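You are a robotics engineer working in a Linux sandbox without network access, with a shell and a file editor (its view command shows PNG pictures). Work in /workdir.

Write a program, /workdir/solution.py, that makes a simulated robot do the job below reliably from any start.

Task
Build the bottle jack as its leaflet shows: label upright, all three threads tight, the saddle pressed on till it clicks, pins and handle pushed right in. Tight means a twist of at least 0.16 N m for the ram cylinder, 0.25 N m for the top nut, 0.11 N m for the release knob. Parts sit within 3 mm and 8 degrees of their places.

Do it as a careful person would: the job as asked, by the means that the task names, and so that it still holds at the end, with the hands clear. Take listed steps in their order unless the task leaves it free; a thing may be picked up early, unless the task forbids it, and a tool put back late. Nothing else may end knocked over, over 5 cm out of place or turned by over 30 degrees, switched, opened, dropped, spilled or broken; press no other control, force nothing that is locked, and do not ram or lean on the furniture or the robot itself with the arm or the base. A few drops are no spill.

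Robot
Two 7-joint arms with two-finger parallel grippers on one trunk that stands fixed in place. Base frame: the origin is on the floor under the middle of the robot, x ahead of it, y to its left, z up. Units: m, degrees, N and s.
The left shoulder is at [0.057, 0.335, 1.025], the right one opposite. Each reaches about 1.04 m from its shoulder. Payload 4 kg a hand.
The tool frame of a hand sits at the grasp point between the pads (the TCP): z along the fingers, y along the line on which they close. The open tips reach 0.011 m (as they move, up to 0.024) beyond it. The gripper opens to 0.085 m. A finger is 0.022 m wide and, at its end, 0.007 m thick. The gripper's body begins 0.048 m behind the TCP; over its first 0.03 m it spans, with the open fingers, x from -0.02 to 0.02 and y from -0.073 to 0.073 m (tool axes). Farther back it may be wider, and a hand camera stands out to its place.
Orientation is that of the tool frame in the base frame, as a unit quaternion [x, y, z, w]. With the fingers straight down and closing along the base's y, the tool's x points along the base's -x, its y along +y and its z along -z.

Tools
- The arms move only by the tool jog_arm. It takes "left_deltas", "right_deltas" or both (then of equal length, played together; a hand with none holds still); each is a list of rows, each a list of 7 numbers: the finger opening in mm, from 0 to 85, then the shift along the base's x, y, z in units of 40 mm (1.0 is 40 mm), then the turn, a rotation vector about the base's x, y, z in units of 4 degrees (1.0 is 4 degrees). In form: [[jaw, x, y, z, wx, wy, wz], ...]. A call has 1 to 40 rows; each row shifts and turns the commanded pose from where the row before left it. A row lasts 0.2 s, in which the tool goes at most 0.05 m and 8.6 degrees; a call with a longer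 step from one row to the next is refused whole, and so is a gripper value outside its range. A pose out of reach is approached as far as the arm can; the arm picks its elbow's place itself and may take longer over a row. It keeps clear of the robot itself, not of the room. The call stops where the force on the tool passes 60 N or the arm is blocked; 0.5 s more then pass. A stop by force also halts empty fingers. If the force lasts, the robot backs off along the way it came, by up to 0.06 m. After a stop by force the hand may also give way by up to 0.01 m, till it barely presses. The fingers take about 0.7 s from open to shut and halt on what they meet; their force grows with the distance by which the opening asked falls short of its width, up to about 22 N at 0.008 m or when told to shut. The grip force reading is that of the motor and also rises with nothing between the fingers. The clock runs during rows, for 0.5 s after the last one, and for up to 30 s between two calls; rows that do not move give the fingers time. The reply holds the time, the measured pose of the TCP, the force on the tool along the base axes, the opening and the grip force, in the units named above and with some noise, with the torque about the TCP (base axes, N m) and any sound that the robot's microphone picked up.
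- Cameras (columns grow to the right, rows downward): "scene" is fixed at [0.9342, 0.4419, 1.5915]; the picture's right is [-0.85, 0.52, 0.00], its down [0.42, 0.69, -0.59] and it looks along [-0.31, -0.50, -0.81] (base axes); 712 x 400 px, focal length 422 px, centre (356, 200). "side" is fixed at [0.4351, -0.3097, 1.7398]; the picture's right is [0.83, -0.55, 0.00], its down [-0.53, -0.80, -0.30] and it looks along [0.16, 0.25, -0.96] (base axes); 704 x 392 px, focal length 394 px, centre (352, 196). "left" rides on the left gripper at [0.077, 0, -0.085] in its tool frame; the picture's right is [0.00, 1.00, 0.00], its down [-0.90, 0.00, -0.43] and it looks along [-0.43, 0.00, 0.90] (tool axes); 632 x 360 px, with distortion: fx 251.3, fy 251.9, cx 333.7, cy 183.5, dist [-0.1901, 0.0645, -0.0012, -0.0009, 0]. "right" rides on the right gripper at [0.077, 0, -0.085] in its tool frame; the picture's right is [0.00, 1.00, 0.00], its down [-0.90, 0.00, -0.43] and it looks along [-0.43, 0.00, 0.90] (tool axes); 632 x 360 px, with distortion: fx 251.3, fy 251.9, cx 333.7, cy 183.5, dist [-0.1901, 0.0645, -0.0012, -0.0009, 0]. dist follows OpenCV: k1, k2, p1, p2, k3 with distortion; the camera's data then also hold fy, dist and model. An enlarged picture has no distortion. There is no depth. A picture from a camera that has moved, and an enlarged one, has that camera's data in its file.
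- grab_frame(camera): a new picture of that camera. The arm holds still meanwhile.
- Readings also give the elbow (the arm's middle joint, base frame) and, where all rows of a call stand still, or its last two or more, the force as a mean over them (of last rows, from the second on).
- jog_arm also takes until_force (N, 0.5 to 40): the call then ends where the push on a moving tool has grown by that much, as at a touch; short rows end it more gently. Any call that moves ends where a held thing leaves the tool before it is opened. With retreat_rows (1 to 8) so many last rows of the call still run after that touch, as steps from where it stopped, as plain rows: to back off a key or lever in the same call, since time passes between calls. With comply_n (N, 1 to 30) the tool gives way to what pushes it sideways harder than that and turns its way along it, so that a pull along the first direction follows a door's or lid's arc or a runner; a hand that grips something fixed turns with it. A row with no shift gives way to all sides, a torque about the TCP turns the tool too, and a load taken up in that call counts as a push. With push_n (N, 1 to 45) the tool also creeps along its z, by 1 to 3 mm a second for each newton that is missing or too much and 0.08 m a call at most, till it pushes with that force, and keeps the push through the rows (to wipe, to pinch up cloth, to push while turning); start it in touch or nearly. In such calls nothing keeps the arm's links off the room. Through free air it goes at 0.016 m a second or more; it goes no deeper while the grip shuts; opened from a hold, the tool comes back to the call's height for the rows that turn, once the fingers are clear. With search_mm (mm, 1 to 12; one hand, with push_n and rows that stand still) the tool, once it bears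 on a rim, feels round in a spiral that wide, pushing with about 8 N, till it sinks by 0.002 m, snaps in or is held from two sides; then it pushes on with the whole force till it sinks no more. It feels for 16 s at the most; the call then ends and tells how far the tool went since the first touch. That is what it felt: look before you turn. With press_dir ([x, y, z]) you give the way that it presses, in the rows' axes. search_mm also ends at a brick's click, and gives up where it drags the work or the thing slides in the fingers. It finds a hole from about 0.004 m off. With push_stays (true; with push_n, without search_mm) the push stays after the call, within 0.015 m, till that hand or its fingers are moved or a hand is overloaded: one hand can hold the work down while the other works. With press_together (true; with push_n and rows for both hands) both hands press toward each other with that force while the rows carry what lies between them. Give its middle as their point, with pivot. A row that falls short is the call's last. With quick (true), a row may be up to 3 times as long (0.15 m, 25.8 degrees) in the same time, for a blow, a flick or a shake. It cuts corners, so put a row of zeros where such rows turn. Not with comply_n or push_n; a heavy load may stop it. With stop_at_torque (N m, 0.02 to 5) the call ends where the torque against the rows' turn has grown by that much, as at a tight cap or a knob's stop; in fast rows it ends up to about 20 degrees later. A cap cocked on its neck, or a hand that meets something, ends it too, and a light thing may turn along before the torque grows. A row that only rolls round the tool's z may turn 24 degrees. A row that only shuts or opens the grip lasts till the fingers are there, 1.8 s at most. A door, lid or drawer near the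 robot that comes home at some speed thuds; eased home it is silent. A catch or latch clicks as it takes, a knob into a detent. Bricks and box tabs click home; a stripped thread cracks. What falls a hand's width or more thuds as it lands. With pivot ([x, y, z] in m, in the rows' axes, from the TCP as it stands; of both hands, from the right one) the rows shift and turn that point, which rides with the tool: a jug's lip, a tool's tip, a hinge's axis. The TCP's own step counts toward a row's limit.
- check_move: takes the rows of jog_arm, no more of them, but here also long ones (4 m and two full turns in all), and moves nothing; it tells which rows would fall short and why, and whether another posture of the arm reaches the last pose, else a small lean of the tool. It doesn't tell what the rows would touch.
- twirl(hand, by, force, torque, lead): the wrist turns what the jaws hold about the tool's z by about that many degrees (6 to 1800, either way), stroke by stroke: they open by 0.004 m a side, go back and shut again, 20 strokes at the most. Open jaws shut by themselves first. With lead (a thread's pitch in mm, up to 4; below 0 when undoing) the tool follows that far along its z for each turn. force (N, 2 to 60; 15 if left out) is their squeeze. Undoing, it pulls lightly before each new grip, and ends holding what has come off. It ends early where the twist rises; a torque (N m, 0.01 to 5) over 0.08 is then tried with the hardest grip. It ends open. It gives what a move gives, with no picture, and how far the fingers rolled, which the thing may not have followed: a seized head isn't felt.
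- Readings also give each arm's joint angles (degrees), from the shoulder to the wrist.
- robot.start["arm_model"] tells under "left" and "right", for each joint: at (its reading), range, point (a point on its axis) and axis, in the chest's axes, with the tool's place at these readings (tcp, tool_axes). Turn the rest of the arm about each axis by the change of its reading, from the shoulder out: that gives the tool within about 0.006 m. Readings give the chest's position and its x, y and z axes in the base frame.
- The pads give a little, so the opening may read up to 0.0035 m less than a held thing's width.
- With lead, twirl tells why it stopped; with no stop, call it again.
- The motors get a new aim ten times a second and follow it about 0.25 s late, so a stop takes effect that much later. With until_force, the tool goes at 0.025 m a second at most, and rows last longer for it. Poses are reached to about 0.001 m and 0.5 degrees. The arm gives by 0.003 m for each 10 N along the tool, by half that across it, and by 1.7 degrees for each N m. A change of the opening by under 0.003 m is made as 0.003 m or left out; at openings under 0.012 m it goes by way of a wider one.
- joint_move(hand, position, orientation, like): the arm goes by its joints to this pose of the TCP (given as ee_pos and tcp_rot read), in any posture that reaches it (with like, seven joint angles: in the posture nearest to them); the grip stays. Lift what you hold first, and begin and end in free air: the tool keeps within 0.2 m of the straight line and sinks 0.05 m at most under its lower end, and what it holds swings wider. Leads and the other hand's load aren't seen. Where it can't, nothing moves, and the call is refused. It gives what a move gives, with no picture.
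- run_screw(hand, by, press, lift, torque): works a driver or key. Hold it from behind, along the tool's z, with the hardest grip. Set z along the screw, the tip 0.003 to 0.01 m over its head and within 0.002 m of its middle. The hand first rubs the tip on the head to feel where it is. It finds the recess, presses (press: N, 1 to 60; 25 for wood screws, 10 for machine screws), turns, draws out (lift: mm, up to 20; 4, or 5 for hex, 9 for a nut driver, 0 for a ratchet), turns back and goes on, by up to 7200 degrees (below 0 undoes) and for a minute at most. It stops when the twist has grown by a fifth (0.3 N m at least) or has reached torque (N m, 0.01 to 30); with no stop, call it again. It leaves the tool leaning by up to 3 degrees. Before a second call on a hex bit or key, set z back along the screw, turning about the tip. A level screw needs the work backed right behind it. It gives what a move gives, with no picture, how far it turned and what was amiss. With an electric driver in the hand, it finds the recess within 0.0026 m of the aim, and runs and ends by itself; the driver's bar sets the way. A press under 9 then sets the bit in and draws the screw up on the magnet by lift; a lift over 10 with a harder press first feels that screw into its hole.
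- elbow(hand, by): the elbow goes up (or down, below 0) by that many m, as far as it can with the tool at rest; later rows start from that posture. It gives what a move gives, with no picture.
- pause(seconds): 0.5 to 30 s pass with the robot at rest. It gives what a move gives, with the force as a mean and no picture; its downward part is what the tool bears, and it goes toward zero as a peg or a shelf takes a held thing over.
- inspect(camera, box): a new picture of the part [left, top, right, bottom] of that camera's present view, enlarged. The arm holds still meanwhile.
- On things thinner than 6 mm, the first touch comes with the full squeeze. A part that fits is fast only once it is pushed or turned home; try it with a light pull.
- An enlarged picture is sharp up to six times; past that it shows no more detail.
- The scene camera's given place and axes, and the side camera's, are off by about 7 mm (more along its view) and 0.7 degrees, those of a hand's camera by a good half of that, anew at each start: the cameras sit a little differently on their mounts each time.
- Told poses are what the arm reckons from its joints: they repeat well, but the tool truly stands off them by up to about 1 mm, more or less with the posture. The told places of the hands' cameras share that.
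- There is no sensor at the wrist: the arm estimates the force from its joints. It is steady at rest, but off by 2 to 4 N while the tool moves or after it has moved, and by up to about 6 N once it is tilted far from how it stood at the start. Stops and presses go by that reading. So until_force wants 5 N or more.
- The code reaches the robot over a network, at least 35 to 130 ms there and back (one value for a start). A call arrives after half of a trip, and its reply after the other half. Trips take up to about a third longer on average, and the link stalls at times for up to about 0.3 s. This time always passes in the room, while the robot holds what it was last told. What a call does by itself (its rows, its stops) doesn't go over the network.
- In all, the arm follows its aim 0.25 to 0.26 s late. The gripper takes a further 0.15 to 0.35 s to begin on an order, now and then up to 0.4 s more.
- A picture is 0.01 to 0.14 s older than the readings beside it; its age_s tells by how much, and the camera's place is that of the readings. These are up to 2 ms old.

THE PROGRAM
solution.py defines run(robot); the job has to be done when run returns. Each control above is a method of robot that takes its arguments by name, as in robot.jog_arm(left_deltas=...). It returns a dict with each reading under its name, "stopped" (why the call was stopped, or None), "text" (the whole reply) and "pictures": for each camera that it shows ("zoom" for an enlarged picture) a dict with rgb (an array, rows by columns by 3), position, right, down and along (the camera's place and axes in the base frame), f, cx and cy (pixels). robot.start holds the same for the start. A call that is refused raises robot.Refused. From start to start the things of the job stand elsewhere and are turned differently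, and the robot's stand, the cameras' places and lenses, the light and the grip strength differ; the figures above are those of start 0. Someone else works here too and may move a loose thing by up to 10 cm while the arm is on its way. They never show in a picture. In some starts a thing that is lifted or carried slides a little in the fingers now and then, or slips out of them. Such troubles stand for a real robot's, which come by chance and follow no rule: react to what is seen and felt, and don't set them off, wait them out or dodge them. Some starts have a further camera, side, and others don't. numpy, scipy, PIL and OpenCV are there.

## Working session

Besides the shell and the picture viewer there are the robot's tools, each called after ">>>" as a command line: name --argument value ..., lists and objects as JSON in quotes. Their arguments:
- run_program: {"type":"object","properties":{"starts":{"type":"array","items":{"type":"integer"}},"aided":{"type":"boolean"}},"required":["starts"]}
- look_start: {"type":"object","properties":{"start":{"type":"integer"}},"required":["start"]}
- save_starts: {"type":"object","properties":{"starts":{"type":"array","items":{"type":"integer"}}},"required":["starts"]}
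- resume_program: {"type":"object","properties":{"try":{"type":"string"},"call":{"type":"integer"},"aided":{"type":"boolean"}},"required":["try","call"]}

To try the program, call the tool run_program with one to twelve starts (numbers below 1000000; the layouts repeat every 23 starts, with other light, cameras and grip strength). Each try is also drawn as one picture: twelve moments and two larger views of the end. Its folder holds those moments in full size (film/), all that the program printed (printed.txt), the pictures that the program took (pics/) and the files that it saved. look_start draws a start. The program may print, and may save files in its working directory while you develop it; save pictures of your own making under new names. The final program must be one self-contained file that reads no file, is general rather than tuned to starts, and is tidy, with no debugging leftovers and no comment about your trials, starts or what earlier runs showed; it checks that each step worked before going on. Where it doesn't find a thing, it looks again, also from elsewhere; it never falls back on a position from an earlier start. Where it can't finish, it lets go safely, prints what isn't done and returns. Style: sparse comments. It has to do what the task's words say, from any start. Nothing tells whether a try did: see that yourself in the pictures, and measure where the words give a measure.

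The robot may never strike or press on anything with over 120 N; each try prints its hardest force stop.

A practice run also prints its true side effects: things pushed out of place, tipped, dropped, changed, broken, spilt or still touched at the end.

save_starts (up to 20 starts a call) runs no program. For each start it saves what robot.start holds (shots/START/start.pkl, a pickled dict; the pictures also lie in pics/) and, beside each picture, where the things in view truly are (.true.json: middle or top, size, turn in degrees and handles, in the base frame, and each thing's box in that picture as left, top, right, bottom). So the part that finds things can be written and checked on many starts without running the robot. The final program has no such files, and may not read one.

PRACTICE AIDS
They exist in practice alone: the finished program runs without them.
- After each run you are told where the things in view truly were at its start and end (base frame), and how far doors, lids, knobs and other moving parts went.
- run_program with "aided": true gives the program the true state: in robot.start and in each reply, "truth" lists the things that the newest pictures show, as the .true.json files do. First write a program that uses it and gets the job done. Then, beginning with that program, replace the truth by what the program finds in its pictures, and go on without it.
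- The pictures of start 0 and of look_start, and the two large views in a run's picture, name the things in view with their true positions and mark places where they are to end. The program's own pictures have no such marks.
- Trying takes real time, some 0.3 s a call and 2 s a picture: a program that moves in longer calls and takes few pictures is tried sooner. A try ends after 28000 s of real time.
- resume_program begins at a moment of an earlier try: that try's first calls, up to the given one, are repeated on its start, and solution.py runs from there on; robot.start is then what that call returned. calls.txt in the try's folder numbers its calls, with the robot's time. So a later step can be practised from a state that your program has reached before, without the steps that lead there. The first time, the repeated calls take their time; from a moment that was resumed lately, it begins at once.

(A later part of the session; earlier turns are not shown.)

```bash
cd /workdir && cat src/60_job.py | head -520
```

```text
# ---------------------------------------------------------------- the job

LOOKOUTS = [(0.50, 0.22, 1.17), (0.60, 0.21, 1.08), (0.44, 0.30, 1.10), (0.56, 0.30, 1.13)]
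NUDGES = [(0, 0), (1, 0), (-1, 0), (0, 0), (0, 1), (0, -1), (2, 0), (-2, 0), (0, 2), (0, -2)]
Thread = namedtuple("Thread", "lead torque grips stroke")
THREADS = {"release knob": Thread(1.25, 0.19, (twists(25, 15), (28, 208)), 75),
           "ram cylinder": Thread(1.5, 0.28, (twists(31.8, 92), ROUND), 0),
           "top nut": Thread(1.5, 0.38, (twists(44, 13.5), range(0, 360, 60)), 0)}
PUSHED = ("post pin", "plunger pin", "handle")


class Job:
    def __init__(self, robot):
        self.arms = [Arm(robot, name) for name in ("left", "right")]
        self.arms[0].partner, self.arms[1].partner = self.arms[::-1]
        self.bench, self.surveys = Bench(), 0

    # ---- getting about

    def swing(self, arm, postures, T):
        *vias, q = find_route(arm, postures, self.bench.obstacles() + arm.partner.bulk(arm.partner.q))
        for via in vias:
            arm.swing(via)
        arm.swing(q, T)

    def park(self, arm):
        if np.abs(arm.q - arm.home).max() > 3:
            self.swing(arm, [arm.home], arm.park)

    def travel(self, arm, postures, T):
        self.park(arm.partner)
        self.swing(arm, postures, T)

    def approach(self, stance):
        arm, opening = stance.arm, stance.hold.width + stance.hold.gap
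        if opening < arm.opening - 3:
            arm.grip(opening)
        self.travel(arm, stance.postures[:, 0], stance.tool @ mm(z=-BACK))
        if abs(opening - arm.opening) > 3:
            arm.grip(opening)

    def close_in(self, arm, tool):
        arm.engaged = True
        legs = [(tool @ mm(z=-BACK + 10), 10), (tool @ mm(z=-7), 5), (tool, 2)]
        if not arm.glide(legs, 9) and apart(arm.T, tool)[0] > 2.5 * MM:
            raise Trouble(f"the {arm.name} hand met something on its way in")

    def let_go(self, arm):
        part, arm.load = arm.load, None
        part.T = arm.T @ arm.held
        arm.grip(arm.hold.width + arm.hold.gap * 0.7)
        self.withdraw(arm)

    def withdraw(self, arm):
        arm.glide([(arm.aim @ mm(z=-8), 3), (arm.aim @ mm(z=-BACK), 10)], None)
        arm.engaged = False

    def survey(self, due):
        """Looks over the table, from one place after another, till the base and the part that is due are found."""
        for _ in LOOKOUTS:
            x, y, z = LOOKOUTS[self.surveys % len(LOOKOUTS)]
            self.surveys += 1
            for arm in sorted(self.arms, key=lambda arm: arm.side * arm.T[1, 3]):
                T = upright((x, y * arm.side, z), X)
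                self.swing(arm, arm.linkage.easiest(T), T)
                arm.grip(85)
            self.bench.survey(self.arms, due)
            if self.bench.base.T is not None and due.T is not None:
                return
        raise Stuck(f"the {due.name if self.bench.base.T is not None else 'base'} is nowhere to be seen")

    # ---- carrying

    def starts(self, part):
        poses = [part.T] + [part.reversed()] * part.either_end
        solids, level = self.bench.obstacles(part), self.bench.level(part.centre)
        out = Z * 28 * MM
        if part.fitted:
            place = self.bench.base.T @ part.goal
            out = place[:3, 2] * (part.clear + HOVER) * MM - (part.centre - apply(place, part.shape.centre))
        leans = [turn(Y, a, part.middle) for a in ((0, 12, -12) if part.shape is LEVER else (0,))]
        return [Site(part, T, out, level, solids, lean=lean) for T in poses for lean in leans]

    def goals(self, part):
        place, solids = self.bench.base.T @ part.goal, self.bench.obstacles(part)
        return [Site(part, place @ mm(z=short), place[:3, 2] * (part.clear + HOVER - short) * MM, TABLE, solids, 1.5 * k,
                     pos(place @ mm(z=part.clear))) for k, short in enumerate(part.shorts)]

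    def stops(self, part, grips=None):
        solids, sites = self.bench.obstacles(part), []
        for (x, y), (k, (rest, span)) in product(self.bench.free_spots(part), enumerate(part.rests)):
            for yaw in range(0, span or (360 if len(part.spins) == 1 else 1), 30):
                T = shift(x, y, TABLE) @ turn(Z, yaw) @ rest
                if clearance(apply(T, part.shape.hull[::4]), solids, 0.02).min() > 0.015:
                    sites.append(Site(part, T, Z * 25 * MM, TABLE - part.soft * 8 * MM, solids, 3 + 2 * bool(k), grips=grips))
        return sites

    def plan(self, part):
        starts, goals = self.starts(part), self.goals(part)
        move = first_move(starts, [], goals, self.arms)
        if not move or move.total > 7:
            move = first_move(starts, self.stops(part), goals, self.arms) or move
        if not move:
            raise Trouble(f"there is no way to take the {part.name} to its place")
        return move

    def take(self, part, site, stance):
        """Picks the part up, unless a close look shows that the plan has to be made anew."""
        arm, hold = stance.arm, stance.hold
        self.approach(stance)
        part.T = site.T @ inv(site.lean)
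        self.bench.spot(arm, part)
        tool = part.T @ site.lean @ inv(site.T) @ stance.tool
        distance, turned = apart(tool, stance.tool)
        if distance > 7 * MM or turned > 7:
            return False
        try:
            self.close_in(arm, tool @ hold.dip)
            self.squeeze(arm, part, hold)
        except Trouble:
            part.grips.shun(hold)
            raise
        arm.held = shift(pos(inv(arm.T) @ tool) * (1, 0, 1)) @ inv(stance.tool) @ site.T
        arm.load, arm.hold = part, hold
        part.T, part.fitted = None, False
        arm.glide([(shift(unit(site.out) * 5 * MM) @ tool, 1.5), (shift(site.out) @ tool, 6)], None)
        arm.engaged = False
        return True

    def squeeze(self, arm, part, hold):
        arm.grip(0)
        if abs(arm.opening - hold.width) > 2.5:
            if arm.opening < 2 and not part.soft:
                part.misses.append(part.centre)
            arm.grip(hold.width + hold.gap)
            raise Trouble(f"the fingers did not close on the {part.name}")

    def present_grips(self, arm):
        hold = arm.hold._replace(T=inv(arm.held), spot=apply(inv(arm.held), Z * 0.017))
        return Grips([hold], arm.load.spins)

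    def set_down(self, arm, site, stance):
        part, wanted = arm.load, stance.tool @ arm.held
        self.travel(arm, stance.postures[:, -1], stance.look)
        self.bench.spot_load(arm, arm.shoot_load(Z * 15 * MM))
        wanted = shift(apply(site.T - wanted, part.shape.centre)) @ wanted
        tool = wanted @ inv(arm.held)
        arm.engaged = True
        arm.glide([(mm(z=15) @ tool, 6), (mm(z=5) @ tool, 3), (mm(z=-0.5) @ tool, 1.2)], 7)
        self.let_go(arm)
        part.T = wanted

    def set_aside(self, arm):
        """Puts the held part on a free spot of the table."""
        sites = sorted(self.stops(arm.load, self.present_grips(arm)), key=lambda site: site.toll + site.estimate(arm).min())
        for site in sites:
            stance = site.best([arm])
            if stance.cost < np.inf:
                return self.set_down(arm, site, stance)
        raise Trouble(f"there is no room to put the {arm.load.name} down")

    def insert(self, arm, site, stance):
        """Leads the held part into its place, with small shifts where it catches, and lets go of it."""
        part, bench = arm.load, self.bench
        place = bench.base.T @ part.goal
        short = (inv(place) @ site.T)[2, 3] / MM
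        spin = turn(Z, yaw_of(inv(place) @ stance.tool @ arm.held))
        unsure = turn(Z, 0 if part.shape is LEVER else yaw_of(inv(place) @ stance.tool @ MOUNT @ turn(Y, -90)))
        depth = 0 if part.shape is CYLINDER else short
        self.travel(arm, stance.postures[:, -1], stance.look)
        for nudge in NUDGES:
            if not bench.spot_load(arm, arm.shoot_load(place[:3, 2] * 15 * MM)):
                return self.set_aside(arm)
            place = bench.spot_place(arm) @ mm(*(unsure[:2, :2] @ nudge * part.play))

            def tool(height):
                return place @ mm(z=height) @ spin @ inv(arm.held)

            def remaining():
                return (inv(place) @ arm.T @ arm.held)[2, 3] / MM
            if gaps(hand_points(round(arm.opening), False), tool(short)[None], bench.obstacles(), MM)[0] < -2.5 * MM:
                return self.set_aside(arm)
            heights = [(part.clear + HOVER - 3, 8), (part.entry + 3, 5), (part.entry - 5, 1.2), (depth + 5, 4), (depth, 1.2)]
            arm.engaged = True
            arm.glide([(tool(max(height, depth)), step) for height, step in heights], 7)
            if part.shape is TANK and part.entry - 3 < remaining() < part.entry + 4:
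                arm.shove(-Z)
            left = remaining()
            wrong_end = part.shape is CYLINDER and left < short / 2
            inside = not wrong_end and left < short + np.clip((part.entry - short) / 2, 2.5, 4) + (part.shape is TANK)
            if not inside and not wrong_end and left < part.entry - 1:
                inside = not arm.move(tool(left + 4), 1, 7)
            if inside:
                self.let_go(arm)
                part.T, part.fitted = place @ mm(z=min(left, part.drop)) @ spin, True
                return
            arm.glide([(tool(min(left + 5, part.clear)), 2), (tool(part.clear + HOVER), 6), (stance.look, 8)], None)
            arm.engaged = False
            if wrong_end:
                arm.held, part.either_end = arm.held @ turn(Y, 180, CYLINDER.centre), False
                return self.set_aside(arm)
        raise Trouble(f"the {part.name} does not go in")

    def bring(self, part):
        for _ in range(8):
            if part.T is None:
                self.survey(part)
            if part.fitted:
                return
            self.carry(part, self.plan(part))
        raise Trouble(f"the {part.name} did not get to its place")

    def carry(self, part, move):
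        if self.take(part, move.start, move.pick):
            put = self.set_down if move.end.target is None else self.insert
            put(move.pick.arm, move.end, move.place)

    # ---- working on a part that is in

    def stand_at(self, part, T, grips, sweep=0):
        """Takes a hand to the jack, ready to work on the part at T, and gives the arm and the tool's pose there."""
        before = self.bench.base.T
        stance = Site(part, T, np.zeros(3), TABLE, self.bench.obstacles(part), grips=grips, sweep=sweep).best(self.arms)
        if stance.cost == np.inf:
            raise Trouble(f"no hand can get at the {part.name}")
        self.approach(stance)
        self.bench.spot_base(stance.arm)
        return stance.arm, self.bench.base.T @ inv(before) @ stance.tool

    def measure(self, part, arm, around):
        self.bench.spot_base(arm)
        height = self.bench.height(part, arm, around)
        return self.miss(part) if height is None else height

    def miss(self, part):
        part.T, part.fitted = None, False
        raise Trouble(f"the {part.name} is not on the jack")

    def screw(self, part):
        thread, place = THREADS[part.name], self.bench.base.T @ part.goal
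        spin = yaw_of(inv(place) @ part.T) if part.shape is NUT else 0
        arm, tool = self.stand_at(part, place @ mm(z=part.drop) @ turn(Z, spin), Grips(*thread.grips), thread.stroke)
        before = self.measure(part, arm, (0, part.drop, part.drop + 4))
        self.close_in(arm, tool)
        rolled, tight = 0, 0
        while tight < 2:
            if rolled > 2400:
                raise Trouble(f"the {part.name} does not get tight")
            if thread.stroke and rolled:
                arm.grip(thread.grips[0][0].width + 10)
                arm.move(shift(z=max(arm.T[2, 3] - tool[2, 3], -part.drop * MM)) @ tool)
            arm.order("twirl", None, hand=arm.name, by=thread.stroke or 720, force=15, torque=thread.torque, lead=thread.lead)
            rolled += arm.rolled()
            tight = tight + 1 if "torque asked for" in arm.text else 0
            if "nothing" in arm.text:
                raise Trouble(f"the fingers missed the {part.name}")
        arm.grip(thread.grips[0][0].width + 10)
        self.withdraw(arm)
        arm.move(tool @ mm(z=-BACK))
        if self.measure(part, arm, (0, part.drop)) > max(2, before - part.drop / 2):
            raise Trouble(f"the {part.name} is not screwed down")

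    def press(self, part, force):
        """Pushes the part down its axis with the fingertips and gives the arm and the height at which they stopped."""
        top, place = part.shape.at[:, 2].max() / MM, self.bench.base.T @ part.goal
        axis, above = place[:3, 2], max((inv(place) @ part.T)[2, 3] / MM, part.soft * part.shorts[0]) + 6
        if part.soft:
            grips = Grips(pokes(top, (0, 15, -15, 30, -30), 44 if part.shape is O_RING else 28))
        else:
            grips = Grips(pokes(top, (45, 60, 75) if part.name in PUSHED else (0, 15, -15, 30)))
        line = part.T if part.shape is HANDLE else frame(pos(place), part.T[:3, 1], axis)
        start = shift(axis * above * MM - axis * (axis @ (pos(line) - pos(place)))) @ line
        arm, tool = self.stand_at(part, start, grips)
        self.close_in(arm, tool)
        arm.clicked = False
        arm.move(shift(-axis * (above + 2.5) * MM) @ tool, 1, 6)
        reached = arm.lean(force, -axis) if force else arm.T
        arm.move(tool, 4)
        self.withdraw(arm)
        return arm, above + axis @ (pos(reached) - pos(tool)) / MM

    def click(self, part):
        for force in (25, 45, 45):
            arm, reached = self.press(part, force)
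            if arm.clicked:
                break
        if min(reached, self.measure(part, arm, (0, 4))) > 2:
            self.refit(part, "did not click")

    def push_home(self, part):
        for _ in range(3):
            arm, reached = self.press(part, part.soft * (28 if part.shape is O_RING else 12))
            height = self.measure(part, arm, (0, 4, 8))
            if height < 1.8 if part.name in PUSHED else reached < (9 if part.shape is O_RING else 2):
                return
        self.refit(part, "does not go right in")

    def refit(self, part, fault):
        """Takes a part that sits badly out and puts it in anew."""
        self.carry(part, self.plan(part))
        raise Trouble(f"the {part.name} {fault}")

    def behold(self, arm, part):
        """Looks at a standing part from the robot's side; gives the picture and how high the part stands."""
        heading = unit(X - 0.6 * arm.side * Y)
        T = upright(part.centre + 0.16 * (Z - heading), heading) @ turn(Y, -25)
        self.travel(arm, arm.linkage.easiest(T), T)
        arm.grip(85)
        height = self.measure(part, arm, (0, 4, 8))
        view = arm.shoot(apply(part.T, part.shape.hull))
        view.T = shift(pos(part.T) - pos(fit(part.shape, part.T, [view], lying(part, part.T), self.bench.solids(part)).T)) @ view.T
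        return view, height, pos(part.T)

    def settle_tank(self, part):
        """Turns the label to the front and pushes the tank down on its O-ring."""
        for pushes in range(4):
            views, heights, places = zip(*(self.behold(arm, part) for arm in self.arms))
            views[0].T = shift(places[1] - places[0]) @ views[0].T
            part.T, sure = label_pose(part.T, views, self.bench.solids(part))
            if part.T[2, 2] < 0:
                self.refit(part, "was upside down")
            off = yaw_of(inv(self.bench.base.T) @ part.T)
            if sure and abs(off) < 4 and np.mean(heights) < 1.8 + 0.5 * pushes:
                return
            by = np.clip(off, -100, 100)
            arm, tool = self.stand_at(part, part.T, Grips(twists(55.6, 86, 14)), int(by))
            self.close_in(arm, tool)
            arm.grip(0)
            arm.move(tool @ turn(Z, by))
            arm.shove(-Z)
            arm.grip(68)
            self.withdraw(arm)
            part.T = part.T @ turn(Z, -by)
        self.refit(part, "does not sit right")

    def finish(self, part):
        if part.name in THREADS:
            self.screw(part)
        elif part.shape is TANK:
            self.settle_tank(part)
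        elif part.soft:
            self.push_home(part)
        else:
            arm = min(self.arms, key=lambda arm: norm(pos(arm.T) - part.centre))
            height = self.measure(part, arm, sorted({0, part.drop, *part.shorts, part.entry / 2}))
            if part.shape is SADDLE:
                self.click(part)
            elif height > 3.5 or part.name in PUSHED:
                self.push_home(part)

    # ---- the whole

    def draw_base_in(self):
        """Slides the base a little nearer if no hand can stand upright over its middle."""
        bench, base = self.bench, self.bench.base

        def far(T):
            return min(norm((pos(T) - arm.linkage.shoulder)[:2]) for arm in self.arms) - 0.686
        if far(base.T) < 0:
            return
        others, hull = bench.obstacles(base), apply(base.T, BASE.hull[::2])
        ways = [way for way in np.array(list(product(range(-40, 1, 4), range(-40, 41, 4), [0]))) * MM
                if norm(way) < 0.042 and far(shift(way) @ base.T) < -2 * MM]
        way = max(ways, key=lambda way: clearance(np.r_[hull + way, hull + way / 2], others, 0.012).min() - norm(way) / 8)
        holds = pinches(66, 12, mm(z=24), bites=(3, 5), sides=(0,), tilts=range(-30, 31, 15))
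        handle = Part("base", BASE, [], None, EYE, 0, middle=(0, 0, 24))
        stance = Site(handle, base.T, np.zeros(3), TABLE, bench.obstacles(), grips=Grips(holds)).best(self.arms)
        if stance.cost == np.inf:
            raise Trouble("no hand can get at the base")
        arm, before = stance.arm, base.T
        self.approach(stance)
        bench.spot_base(arm)
        tool = base.T @ inv(before) @ stance.tool
        self.close_in(arm, tool)
        arm.grip(0)
        arm.move(shift(way + unit(way) * 2 * MM) @ tool, 3)
        arm.grip(78)
        bench.put(base, shift(way) @ base.T)
        self.withdraw(arm)
        bench.spot_base(arm)

    def recover(self):
        """Frees the hands: puts down what they hold and backs them out of the work."""
        for arm in self.arms:
            if arm.load:
                if arm.engaged:
                    arm.move(mm(z=25) @ arm.aim, 4, 15)
                self.set_aside(arm)
            elif arm.engaged:
                if arm.jaw == 0 and arm.opening > 2:
                    arm.grip(arm.opening + 9)
                self.withdraw(arm)

    def install(self, part):
        for attempt in range(8):
            try:
                self.recover()
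                if attempt or part.T is None:
                    self.survey(part)
                if not any(other.fitted for other in self.bench.parts):
                    self.draw_base_in()
                self.bring(part)
                return self.finish(part)
            except Trouble as trouble:
                print(f"{part.name}: {trouble}")
        raise Stuck(f"the {part.name} could not be fitted")

    def prepare(self):
        for arm in self.arms:
            for height in (1120, 1160, 1200):
                arm.move(mm(z=height - arm.T[2, 3] / MM) @ arm.aim, 30)
                if arm.calibrate():
                    break

    def leave(self):
        """Lets go of everything and takes the hands away."""
        with suppress(Trouble):
            self.recover()
        for arm in self.arms:
            with suppress(Trouble):
                if arm.load:
                    arm.move(shift(z=TABLE - arm.T[2, 3]) @ arm.aim, 5, 7)
                    self.let_go(arm)
        for arm in self.arms:
            try:
                self.park(arm)
            except Trouble:
                arm.move(mm(z=100) @ arm.aim, 10, 15)

    def run(self):
        steps = list(self.bench.parts)
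        try:
            self.prepare()
            while steps:
                self.install(steps[0])
                steps.pop(0)
        except (Stuck, Trouble) as reason:
            print(f"Stopped because {reason}. Not done:", ", ".join(part.name for part in steps))
        self.leave()


def run(robot):
    Job(robot).run()
```

```bash
cd /workdir && cat src/45_bench.py src/20_vision.py
```

```text
# ---------------------------------------------------------------- finding things

LOW, HIGH = (0.3, -0.58), (0.96, 0.48)
SURE, LIKELY, FAINT = 0.55, 0.42, 0.36


def lying(thing, T):
    return slack(shift(apply(T, thing.shape.centre)), (4, 4, 0.25), (0.3, 0.3, 5))


def nearest_fit(thing, starts, view, give, others):
    """The best fit from several starts; the first of them is preferred."""
    fits = [fit(thing.shape, starts[0], [view], give, others)]
    if fits[0].score < 0.65:
        fits += [fit(thing.shape, T, [view], give, others, FINE) for T in starts]
    return max(fits, key=lambda f: f.score + 0.02 * (f is fits[0]))


def label_pose(T, views, others):
    """The tank's pose with its label toward -x and upright, and whether an end of the label was in sight."""
    degrees, heights = np.arange(0, 360, 2), np.arange(23.5, 77)
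    normals = circle(1, 0, len(degrees))
    points = apply(T, (28 * normals + heights[:, None, None] * Z) * MM).reshape(-1, 3)
    yellow = np.zeros(len(points))
    for view in views:
        facing = (unit(view.eye - points) * np.tile(normals @ T[:3, :3].T, (len(heights), 1))).sum(1) > 0.2
        shows = facing & view.inside(view.project(points)[0]) & ~hidden(points, view.eye, [*view.screens, *others])
        r, g, b = ((view.colours(points) + 10) / view.white).T
        yellow += shows * ((g - b > 0.25 * r) * 1.0 - ((g < 0.65 * r) & (g - b < 0.15 * r)))
    windows = np.sign(yellow).reshape(len(heights), -1) @ (abs(wrap(degrees[:, None] - degrees)) < 63)
    votes = windows[6:-6].mean(0)
    likely = votes > votes.max() - 1.2
    middle = np.degrees(np.angle(np.exp(1j * np.radians(degrees[likely])).sum()))
    upright = (windows[-3:] - windows[:3]).mean(0)[votes.argmax()] > -15
    T = T @ turn(Z, middle + 180)
    return T if upright else T @ turn(X, 180, TANK.centre), likely.sum() < 6 and votes.max() > 6


class Bench:
    """What is known of the things on the bench. A thing's T is None while it is held or lost."""

    def __init__(self):
        self.things = {thing.name: thing for thing in catalogue()}
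        self.fixtures = [thing for thing in self.things.values() if not isinstance(thing, Part)]
        self.parts = [thing for thing in self.things.values() if isinstance(thing, Part)]
        self.base, self.origin = self.things["base"], None

    def solids(self, *without):
        return [s for thing in self.things.values() if thing not in without for s in thing.solids]

    def obstacles(self, *without):
        return self.solids(*without) + ([] if self.origin is None else room(self.origin))

    def level(self, point):
        """The height of the top that lies under this point."""
        slabs = [thing.solids[0] for thing in self.fixtures if thing.T is not None]
        return max([s.high[2] for s in slabs if (abs(s.local(point)) < s.size)[:2].all()], default=TABLE)

    def put(self, thing, T):
        if thing is self.base and thing.T is not None:
            for part in self.parts:
                if part.fitted:
                    part.T = T @ inv(thing.T) @ part.T
        thing.T = T

    def appraise(self, thing, T, views, spreads, by_colour=False):
        """Fits the thing in each view by itself and scores the mean pose by its edges, its colour and past misses."""
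        others = self.solids(thing)
        fits = [fit(thing.shape, T, [view], lying(thing, T), others, spreads) for view in views]
        weights = np.array([f.length for f in fits]) + 1e-9
        score = np.average([f.score for f in fits], weights=weights)
        trust = weights * np.array([f.score + 0.01 for f in fits]) ** 4
        T = blend(fits[0].T, fits[-1].T, trust[-1] / trust.sum())
        if by_colour or thing.soft:
            score *= min(0.3 + np.mean(sum((view.tinted(thing, f.T, others) for f, view in zip(fits, views)), []) or [0]), 1)
        misses = sum(norm(miss - apply(T, thing.shape.centre)) < 10 * MM for miss in thing.misses)
        return Fit(T, score * 0.8 ** misses, weights.sum())

    def claim(self, thing, mosaics):
        for view in mosaics:
            view.claim(thing.shape, self.appraise(thing, thing.T, [view], (2, 1)).T, self.solids(thing))

    def stays(self, thing, mosaics):
        """Whether the thing plainly is where it was last seen."""
        if thing.T is None:
            return False
        found = self.appraise(thing, thing.T, mosaics, (3, 1.6, 0.9))
        if found.score < 0.5 or norm(apply(found.T, thing.shape.centre) - thing.centre) > 5 * MM:
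            return False
        self.claim(thing, mosaics)
        return True

    def identify(self, thing, candidates, mosaics, arms, needed, by_colour=False):
        """Takes the candidate that enlarged pictures bear out best, if one is good enough."""
        ranked = sorted((self.appraise(thing, T, mosaics, (3, 1.6, 0.9), by_colour) for T in candidates), key=lambda f: -f.score)
        best = None
        for rough in ranked[:4]:
            if rough.score < 0.25 or best and best.score > rough.score - 0.05:
                break
            views = mosaics if thing in self.fixtures else [arm.shoot(apply(rough.T, thing.shape.hull), 6) for arm in arms]
            found = rough if thing in self.fixtures else self.appraise(thing, rough.T, views, (2, 1, 0.6, 0.4), by_colour)
            if found.score > (best.score if best else max(needed, thing.bar)):
                best, seen = found, views
        if best:
            self.put(thing, label_pose(best.T, seen, self.solids(thing))[0] if thing.shape is TANK else best.T)
            self.claim(thing, mosaics)
        return bool(best)

    def hunt_for(self, thing, rests, level, mosaics, arms, needed):
        rests = [(shift(z=level) @ T, span) for T, span in rests]
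        others = self.solids(thing)
        candidates = [T for T in hunt(thing.shape, rests, mosaics, LOW, HIGH, 40)
                      if abs(self.level(apply(T, thing.shape.centre)) - level) < 3 * MM
                      and clearance(apply(T, thing.shape.hull), others, MM).min() > -5 * MM][:8]
        if thing in self.fixtures:
            candidates = [T @ turn(Z, a, thing.shape.centre) for T in candidates[:3] for a in (0, 180)]
        return self.identify(thing, candidates, mosaics, arms, needed, True)

    def survey(self, arms, due):
        """Looks over the table from where the hands are; due is the part that may have dropped into its place."""
        mosaics = [arm.overlook(LOW, HIGH) for arm in arms]
        for thing in self.fixtures:
            if not self.stays(thing, mosaics):
                self.hunt_for(thing, thing.rests, TABLE, mosaics, arms, LIKELY)
        if self.base.T is None:
            return
        self.origin = self.base.T if self.origin is None else self.origin
        missing = []
        for part in self.parts:
            if part.fitted:
                self.claim(part, mosaics)
            elif part is due or not self.stays(part, mosaics):
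                board, seat = self.things[part.seat[0]].T, part.seat[1]
                places = ([] if part.T is None else [part.T]) + ([] if board is None else [board @ seat])
                if not self.identify(part, places, mosaics, arms, LIKELY):
                    part.T = None
                    missing.append(part)
        if due in missing:
            places = [self.base.T @ due.goal @ mm(z=z) for z in ((0, 4, 9) if due.soft else (due.drop,))]
            due.fitted = self.identify(due, places, mosaics, arms, FAINT if due.soft else SURE)
        missing.sort(key=lambda part: -part.shape.radius)
        for everywhere, part in product((False, True), missing):
            levels = (TABLE, TABLE + 17 * MM) if everywhere else (TABLE,)
            for level in levels:
                if part.T is None:
                    self.hunt_for(part, part.rests[:None if everywhere else 1], level, mosaics, arms, LIKELY if everywhere else SURE)

    def spot(self, arm, thing):
        """Measures a lying thing from close by."""
        view = arm.shoot(apply(thing.T, thing.shape.hull), 14)
        starts = [mm(x, y) @ thing.T for x, y in product((0, -3, 3), repeat=2)]
        found = nearest_fit(thing, starts, view, lying(thing, thing.T), self.solids(thing))
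        if found.score < thing.bar or thing.soft and np.mean(view.tinted(thing, found.T, []) or [1]) < 0.25:
            thing.misses.append(thing.centre)
            thing.T = None
            raise Trouble(f"the {thing.name} is not where it was seen")
        thing.T = found.T

    def fit_base(self, arm, others):
        view = arm.shoot(apply(self.base.T, BASE.hull))
        flat = shift(*self.base.T[:2, 3], TABLE) @ turn(Z, yaw_of(self.base.T))
        starts = [mm(x, y) @ flat for x, y in ((0, 0), (4, 0), (-4, 0), (0, 4), (0, -4))]
        give = slack(flat @ mm(0, -34, 20), (2, 2, 0.5), (0.2, 0.2, 2))
        return nearest_fit(self.base, starts, view, give, [*self.solids(self.base), *others])

    def spot_base(self, arm, others=()):
        found = self.fit_base(arm, others)
        if found.score > LIKELY:
            self.put(self.base, found.T)
        elif found.score < FAINT and found.length > 60 * MM:
            found = self.fit_base(arm.partner, [*others, *arm.fingers(), *arm.bulk(arm.q)[:2]])
            if found.score < FAINT or apart(found.T, self.base.T)[0] > 5 * MM:
                raise Trouble("the base is not where it was seen")

    def spot_load(self, arm, view):
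        """Measures how the held part sits in the fingers, where it may have slid or swung."""
        part, T = arm.load, arm.T @ arm.held
        if part.soft:
            pinch = arm.T @ mm(-10, 0, tip_reach(4) - 1)
            found = fit(part.shape, T, [view], slack(pinch, (1, 0.3, 1), (2.5, 2.5, 2.5)), (), (2.5, *FINE))
            arm.held = inv(arm.T) @ (found.T if found.score > FAINT else T)
            return True
        pinch = arm.T @ mm(z=tip_reach(arm.opening) - 7)
        found = fit(part.shape, T, [view], slack(pinch, (0.8, 0.3, 0.4), (0.4, 0.8, 0.4)), (), FINE)
        if found.score < 0.65:
            starts = [mm(z=-down) @ turn(arm.T[:3, 1], swing, pos(pinch)) @ T for down in (0, 3, 6, 10) for swing in (0, -7, 7)]
            loose = nearest_fit(part, starts, view, slack(pinch, (4, 0.4, 4), (0.6, 8, 1)), ())
            found = loose if loose.score > found.score + 0.07 else found
        if found.score > 0.25:
            arm.held = inv(arm.T) @ found.T
        return found.score > 0.25

    def spot_place(self, arm):
        """Measures where the held part is to go on the jack."""
        part = arm.load
        into, load = self.things[part.into], part.shape.placed(arm.T @ arm.held)
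        self.spot_base(arm, load)
        mouth = apply(self.base.T @ part.goal @ mm(z=part.entry), circle(0.035, 0, 8))
        view = arm.shoot(mouth, 12)
        give = slack(shift(mouth.mean(0)), (1, 1, 0.3), (0.3, 0.3, 0.3 if into is self.base else 1))
        if into.shape is LEVER:
            give = slack(into.T, (0.7, 0.7, 1), (2, 1, 2))
        found = fit(into.shape, into.T, [view], give, self.solids(into) + load, (2, *FINE))
        seen = found.T if found.score > LIKELY else into.T
        if into.shape is LEVER:
            return seen @ inv(into.goal) @ part.goal
        return shift(apply(seen @ inv(into.T), mouth.mean(0)) - mouth.mean(0)) @ self.base.T @ part.goal

    def height(self, part, arm, around):
        """How many mm short of its place a fitted part is, looked for at these heights; None if it is not there."""
        place = self.base.T @ part.goal
        place = frame(pos(place), part.T[:3, 1], place[:3, 2])
        view = arm.shoot(apply(place @ mm(z=np.mean(around)), part.shape.hull), 14)
        starts, others = [place @ mm(z=z) for z in around], self.solids(part)
        if part.soft:
            fits = [Fit(T, np.mean(view.tinted(part, T, others) or [0]), 0) for T in starts]
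        else:
            give = slack(place, (0.6, 0.6, 6), (1, 1, 15 if part.shape is NUT else 2))
            if part.shape is HANDLE:
                give = slack(place, (0.8, 0.8, 6), (5, 5, 1))
            fits = [fit(part.shape, T, [view], give, others, (2.5, *FINE)) for T in starts]
        found = max(fits, key=lambda f: f.score)
        if found.score < FAINT:
            return None
        part.T = found.T
        return (inv(place) @ part.T)[2, 3] / MM

    def free_spots(self, part, count=10):
        """Spots on the table, some way apart, with the most room round them."""
        grid = apply(self.origin, np.array(list(product(range(-215, 140, 20), range(-400, 330, 20), [12]))) * MM)
        space = clearance(grid, self.obstacles(part), 0.1)
        space = np.minimum(space, (grid - pos(self.origin)) @ self.origin[:3, 0] + 0.265)
        worth = space - 0.15 * np.hypot(grid[:, 0] - 0.5, grid[:, 1])
        spots = []
        for i in np.argsort(-worth):
            if len(spots) < count and space[i] > 0.035 and all(norm(grid[i, :2] - other) > 0.05 for other in spots):
                spots.append(grid[i, :2])
        return spots

# ---------------------------------------------------------------- pictures

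GREY, BLACK, RED, YELLOW, BLUE = range(5)


def direction(normals):
    return np.round(np.arctan2(normals[:, 1], normals[:, 0]) * 12 / np.pi).astype(int) % 12


def camera_pose(picture):
    return frame(picture["position"], picture["down"], picture["along"])


class View:
    """An undistorted picture with its camera's pose and the solids that stand in its way."""

    def __init__(self, picture, T, screens=(), white=None):
        self.rgb, self.white = picture["rgb"], white
        self.f, self.centre = picture["f"], np.array([picture["cx"], picture["cy"]]) - 0.5
        self.T, self.screens = T, list(screens)
        self.size = np.array(self.rgb.shape[1::-1])
        self.blank = np.zeros(self.rgb.shape[:2], bool)
        self.levels, self.stacks = {}, {}

    @property
    def eye(self):
        return self.T[:3, 3]

    def project(self, points):
        c = (points - self.eye) @ self.T[:3, :3]
        depth = np.maximum(c[..., 2], 0.01)
        return c[..., :2] / depth[..., None] * self.f + self.centre, depth

    def inside(self, uv, border=3):
        column, row = np.clip(uv, 0, self.size - 1).astype(int).T
        return ((uv > border) & (uv < self.size - 1 - border)).all(-1) & ~self.blank[row, column]

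    def colours(self, points):
        uv = self.project(points)[0].astype(np.float32).reshape(len(points), -1, 2)
        rgb = cv2.remap(self.rgb, uv, None, cv2.INTER_LINEAR, borderMode=cv2.BORDER_REPLICATE)
        return rgb.reshape(points.shape).astype(float)

    def tints(self, points):
        r, g, b = ((self.colours(points) + 10) / self.white).T
        return np.select([r > 1.6 * g, r > 1.45 * b, b > 1.35 * r, g < 0.47], [RED, YELLOW, BLUE, BLACK], GREY)

    def tinted(self, thing, T, others):
        """For each point that shows of the thing at T, whether it has one of the thing's colours."""
        skin = apply(T, thing.skin)
        shows = self.inside(self.project(skin)[0]) & ~hidden(skin, self.eye, thing.shape.placed(T) + self.screens + others)
        return list(np.isin(self.tints(skin[shows]), thing.tints)) if shows.any() else []

    def neutral(self):
        pixels = self.rgb[::4, ::4][~self.blank[::4, ::4]] + 10.0
        order = np.argsort(pixels[:, 0] / pixels[:, 2])
        return np.median(pixels[order[len(order) // 10:len(order) // 3]], axis=0)

    def slopes(self, level):
        """Slopes of log brightness in each colour at half size per level, in units of the picture's grain."""
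        if level not in self.levels:
            image = self.rgb.astype(np.float32)
            for _ in range(level):
                image = cv2.pyrDown(image)
            image = np.log(cv2.GaussianBlur(image, (0, 0), 0.6 if level else 1.0) + 30)
            gx, gy = (cv2.Sobel(image, cv2.CV_32F, k, 1 - k, scale=0.125) for k in (1, 0))
            grain = max(np.percentile(np.sqrt((gx * gx + gy * gy).sum(2)), 35), 0.003)
            self.levels[level] = gx / grain, gy / grain
        return self.levels[level]

    def keep_shared(self, other):
        """Drops the edges that another picture of the same size does not have in the same place."""
        for level in range(4):
            own, theirs = np.array(self.slopes(level)), np.array(other.slopes(level))
            self.levels[level] = np.where((own ** 2).sum((0, 3), keepdims=True) < (theirs ** 2).sum((0, 3), keepdims=True), own, theirs)

    def outlines(self, level):
        """For each of twelve directions, how much an edge stands out near each pixel."""
        if level not in self.stacks:
            gx, gy = self.slopes(level)
            xx, xy, yy = (gx * gx).sum(2), (gx * gy).sum(2), (gy * gy).sum(2)
            layers = []
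            for a in np.radians(np.arange(0, 180, 15)):
                across = np.maximum(xx * np.cos(a) ** 2 + xy * np.sin(2 * a) + yy * np.sin(a) ** 2, 0)
                clean = np.maximum(np.sqrt(across) - 1.5 * np.sqrt(np.maximum(xx + yy - across, 0)), 0) ** 2
                near = cv2.dilate((clean / (clean + 9)).astype(np.float32), np.ones((3, 3)))
                layers.append(np.pad(near - 0.7 * cv2.GaussianBlur(near, (0, 0), 6), 1))
            self.stacks[level] = np.array(layers)
        return self.stacks[level]

    def claim(self, shape, T, others):
        """Takes the edges of a known thing out of the search for the others."""
        uv, normal, _, _, inside = self.lay(T, shape.seen(T, self.eye, others))
        stack = self.outlines(1)
        layers, (columns, rows) = direction(normal[inside]), np.round(uv[inside] / 2).astype(int).T + 1
        for k, i, j in product((-1, 0, 1), range(-2, 3), range(-2, 3)):
            stack[(layers + k) % 12, rows + i, columns + j] = 0

    def lay(self, T, edges):
        """Where the edges fall in the picture: points, normals, depths and weights, and which fall inside."""
        at = apply(T, edges.at)
        uv, depth = self.project(at)
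        tangent = self.project(at + edges.along @ T[:3, :3].T * 1e-4)[0] - uv
        foreshortening = np.minimum(np.linalg.norm(tangent, axis=1) * depth / self.f / 1e-4, 1)
        normal = unit(tangent)[:, ::-1] * (1, -1)
        return uv, normal, depth, edges.weight * foreshortening, self.inside(uv) & (depth > 0.02)

    def search(self, uv, normal, spread):
        """The offset along each normal to the edge that the picture shows near it, and how sure that is."""
        level = int(np.clip(np.log2(max(spread, 1) / 1.8), 0, 3))
        scale = 2 ** level
        spread = max(spread / scale, 1.1)
        steps = np.arange(-int(2.5 * spread) - 2, int(2.5 * spread) + 3)
        line = uv[:, None] / scale + normal[:, None] * steps[:, None]
        tangent = (normal[:, ::-1] * (1, -1))[:, None]
        gx, gy = (sum(cv2.remap(g, (line + k * tangent).astype(np.float32), None, cv2.INTER_LINEAR)
                      for k in (-1.5, 0, 1.5)) / 3 for g in self.slopes(level))
        nx, ny = normal[:, None, None, 0], normal[:, None, None, 1]
        across = np.linalg.norm(gx * nx + gy * ny, axis=2)
        lengthwise = np.linalg.norm(gy * nx - gx * ny, axis=2)[:, 1:-1]
        a, b, c = across[:, :-2], across[:, 1:-1], across[:, 2:]
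        offset = steps[1:-1] + np.clip(0.5 * (c - a) / np.maximum(2 * b - a - c, 1e-6), -0.5, 0.5)
        clean = np.maximum(b - 1.5 * lengthwise, 0) * (b >= a) * (b > c)
        strength = clean ** 2 / (clean ** 2 + 9)
        near = strength * np.exp(-0.5 * (offset / spread) ** 2)
        pull = near * np.sqrt(clean)
        return scale * (pull * offset).sum(1) / (pull.sum(1) + 1e-9), near.max(1)


Fit = namedtuple("Fit", "T score length")
COARSE = (4, 2.5, 1.5, 0.8, 0.45, 0.3)
FINE = (1.5, 0.8, 0.45, 0.3)


def match(view, T, edges, spread):
    """For each edge sample: how a small motion of the shape shifts it, how far off it is, its weight and sureness.
    The last column of the motion is a swelling of the whole outline."""
    uv, normal, depth, weight, inside = view.lay(T, edges)
    if inside.sum() < 4:
        return np.zeros((0, 7)), np.zeros(0), np.zeros(0), np.zeros(0)
    uv, normal, depth, weight, at = (a[inside] for a in (uv, normal, depth, weight, edges.at))
    offset, sure = view.search(uv, normal, spread * view.f / np.median(depth))
    pull = np.c_[normal, -(normal * (uv - view.centre)).sum(1) / view.f] @ view.T[:3, :3].T @ T[:3, :3]
    swell = (normal * (uv - uv.mean(0))).sum(1)
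    return np.c_[pull, np.cross(at, pull), unit(swell) * len(swell) ** 0.5], offset * depth / view.f, weight, sure


def solve(measure, T, give, spreads, swell=0.25):
    """Moves T, held to its start by give, till the matches that measure(T, spread) lists agree.
    The outline may look swell mm too large or small, so its size says little about its distance."""
    start, spring = T, give @ adjoint(T)
    stiffness = block_diag(spring.T @ spring, (swell * MM) ** -2)
    for spread in np.repeat(spreads, 3) * MM:
        J, off, weight, sure = map(np.concatenate, zip(*measure(T, spread)))
        w = weight * sure / (6 * MM * spread ** 2)
        H = J.T @ (J * w[:, None]) + stiffness
        T = T @ from_twist(np.linalg.solve(H, J.T @ (w * off) - stiffness[:, :6] @ twist_of(inv(start) @ T))[:6])
    overall, floor = weight @ sure / (weight.sum() + 5 * MM), np.eye(3) * (0.02 * weight.sum() + MM)
    found, expected = (J[:, :3].T @ (J[:, :3] * w[:, None]) for w in (weight * sure, weight))
    weakest = np.linalg.eigvals(np.linalg.solve(expected + floor, found + overall * floor)).real.min()
    return Fit(T, float(overall + weakest) / 2, float(weight.sum()))


def fit(shape, T, views, give, others=(), spreads=COARSE):
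    shown = {}

    def measure(T, spread):
        if spread not in shown:
            shown[spread] = [shape.seen(T, v.eye, [*v.screens, *others], 600) for v in views]
        return [match(v, T, edges, spread) for v, edges in zip(views, shown[spread])]
    return solve(measure, T, give, spreads)


def mosaic(views, low, high, level, pixel=0.8 * MM):
    """Joins pictures taken from one spot into one that looks straight down on the area from low to high."""
    eye = views[0].eye
    grid = np.stack(np.meshgrid(np.arange(high[1], low[1], -pixel), np.arange(high[0], low[0], -pixel)), -1)
    points = np.dstack([grid[..., ::-1], np.full(grid.shape[:2], level)]).astype(np.float32)
    total, weights = np.zeros(points.shape, np.float32), np.zeros(points.shape[:2], np.float32)
    for view in views:
        uv = view.project(points)[0].astype(np.float32)
        weight = np.clip(np.minimum(uv, view.size - 1 - uv).min(2), 0, 40) ** 2 * view.f ** 2
        total += cv2.remap(view.rgb, uv, None, cv2.INTER_LINEAR) * weight[..., None]
        weights += weight
    picture = {"rgb": (total / np.maximum(weights, 1e-9)[..., None]).astype(np.uint8), "f": (eye[2] - level) / pixel,
               "cx": (high[1] - eye[1]) / pixel + 0.5, "cy": (high[0] - eye[0]) / pixel + 0.5}
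    view = View(picture, frame(eye, -X, -Z), views[0].screens)
    view.blank = cv2.dilate((weights == 0).astype(np.uint8), np.ones((7, 7))) > 0
    return view


def vote(shape, T, view, xs, ys, level):
    """How well the edges of a mosaic bear out the shape at T, shifted by each of xs and each of ys."""
    edges = shape.seen(T, view.eye, count=72)
    uv, normal, depth, weight, _ = view.lay(T, edges)
    stack, scale = view.outlines(level), 2 ** level
    rows, columns = (np.clip(np.round((uv[:, [k]] - np.outer(view.f / depth, steps)) / scale) + 1, 0, size - 1).astype(int)
                     for k, steps, size in zip((1, 0), (xs, ys), stack.shape[1:]))
    index = ((direction(normal)[:, None] * stack.shape[1] + rows) * stack.shape[2])[:, :, None] + columns[:, None]
    return np.tensordot(weight / (weight.sum() + 1e-9), stack.take(index), 1)


def hunt(shape, rests, views, low, high, count=8):
    """The likeliest poses of the shape between low and high; each rest is a pose and how far to turn it."""
    level = 2 if shape.radius > 0.1 else 1
    step, found, best = 1.2 * MM * 2 ** level, [], []
    cells = np.ceil((np.array(high) - low) / (0.35 if level == 2 else 0.19)).astype(int)
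    xs, ys = (np.array_split(np.arange(a, b, step), n) for a, b, n in zip(low, high, cells))
    for rest, span in rests:
        width = np.linalg.norm(apply(rest, shape.hull)[:, :2], axis=1).max()
        for yaw in np.linspace(0, span, int(np.radians(span) * width / (2 * step)) + 1, endpoint=False):
            for x, y in product(xs, ys):
                T = shift(x.mean(), y.mean()) @ turn(Z, yaw) @ rest
                votes = sum(vote(shape, T, view, x - x.mean(), y - y.mean(), level) for view in views)
                for _ in range(2):
                    i, j = np.unravel_index(votes.argmax(), votes.shape)
                    found.append((votes[i, j], shift(x[i] - x.mean(), y[j] - y.mean()) @ T))
                    votes[max(i - 5, 0):i + 6, max(j - 5, 0):j + 6] = -1
    for _, T in sorted(found, key=lambda f: -f[0])[:600]:
        if len(best) < count and all(norm(apply(T - B, shape.centre)) > 12 * MM or apart(T, B)[1] > 20 for B in best):
            best.append(T)
    return best
```

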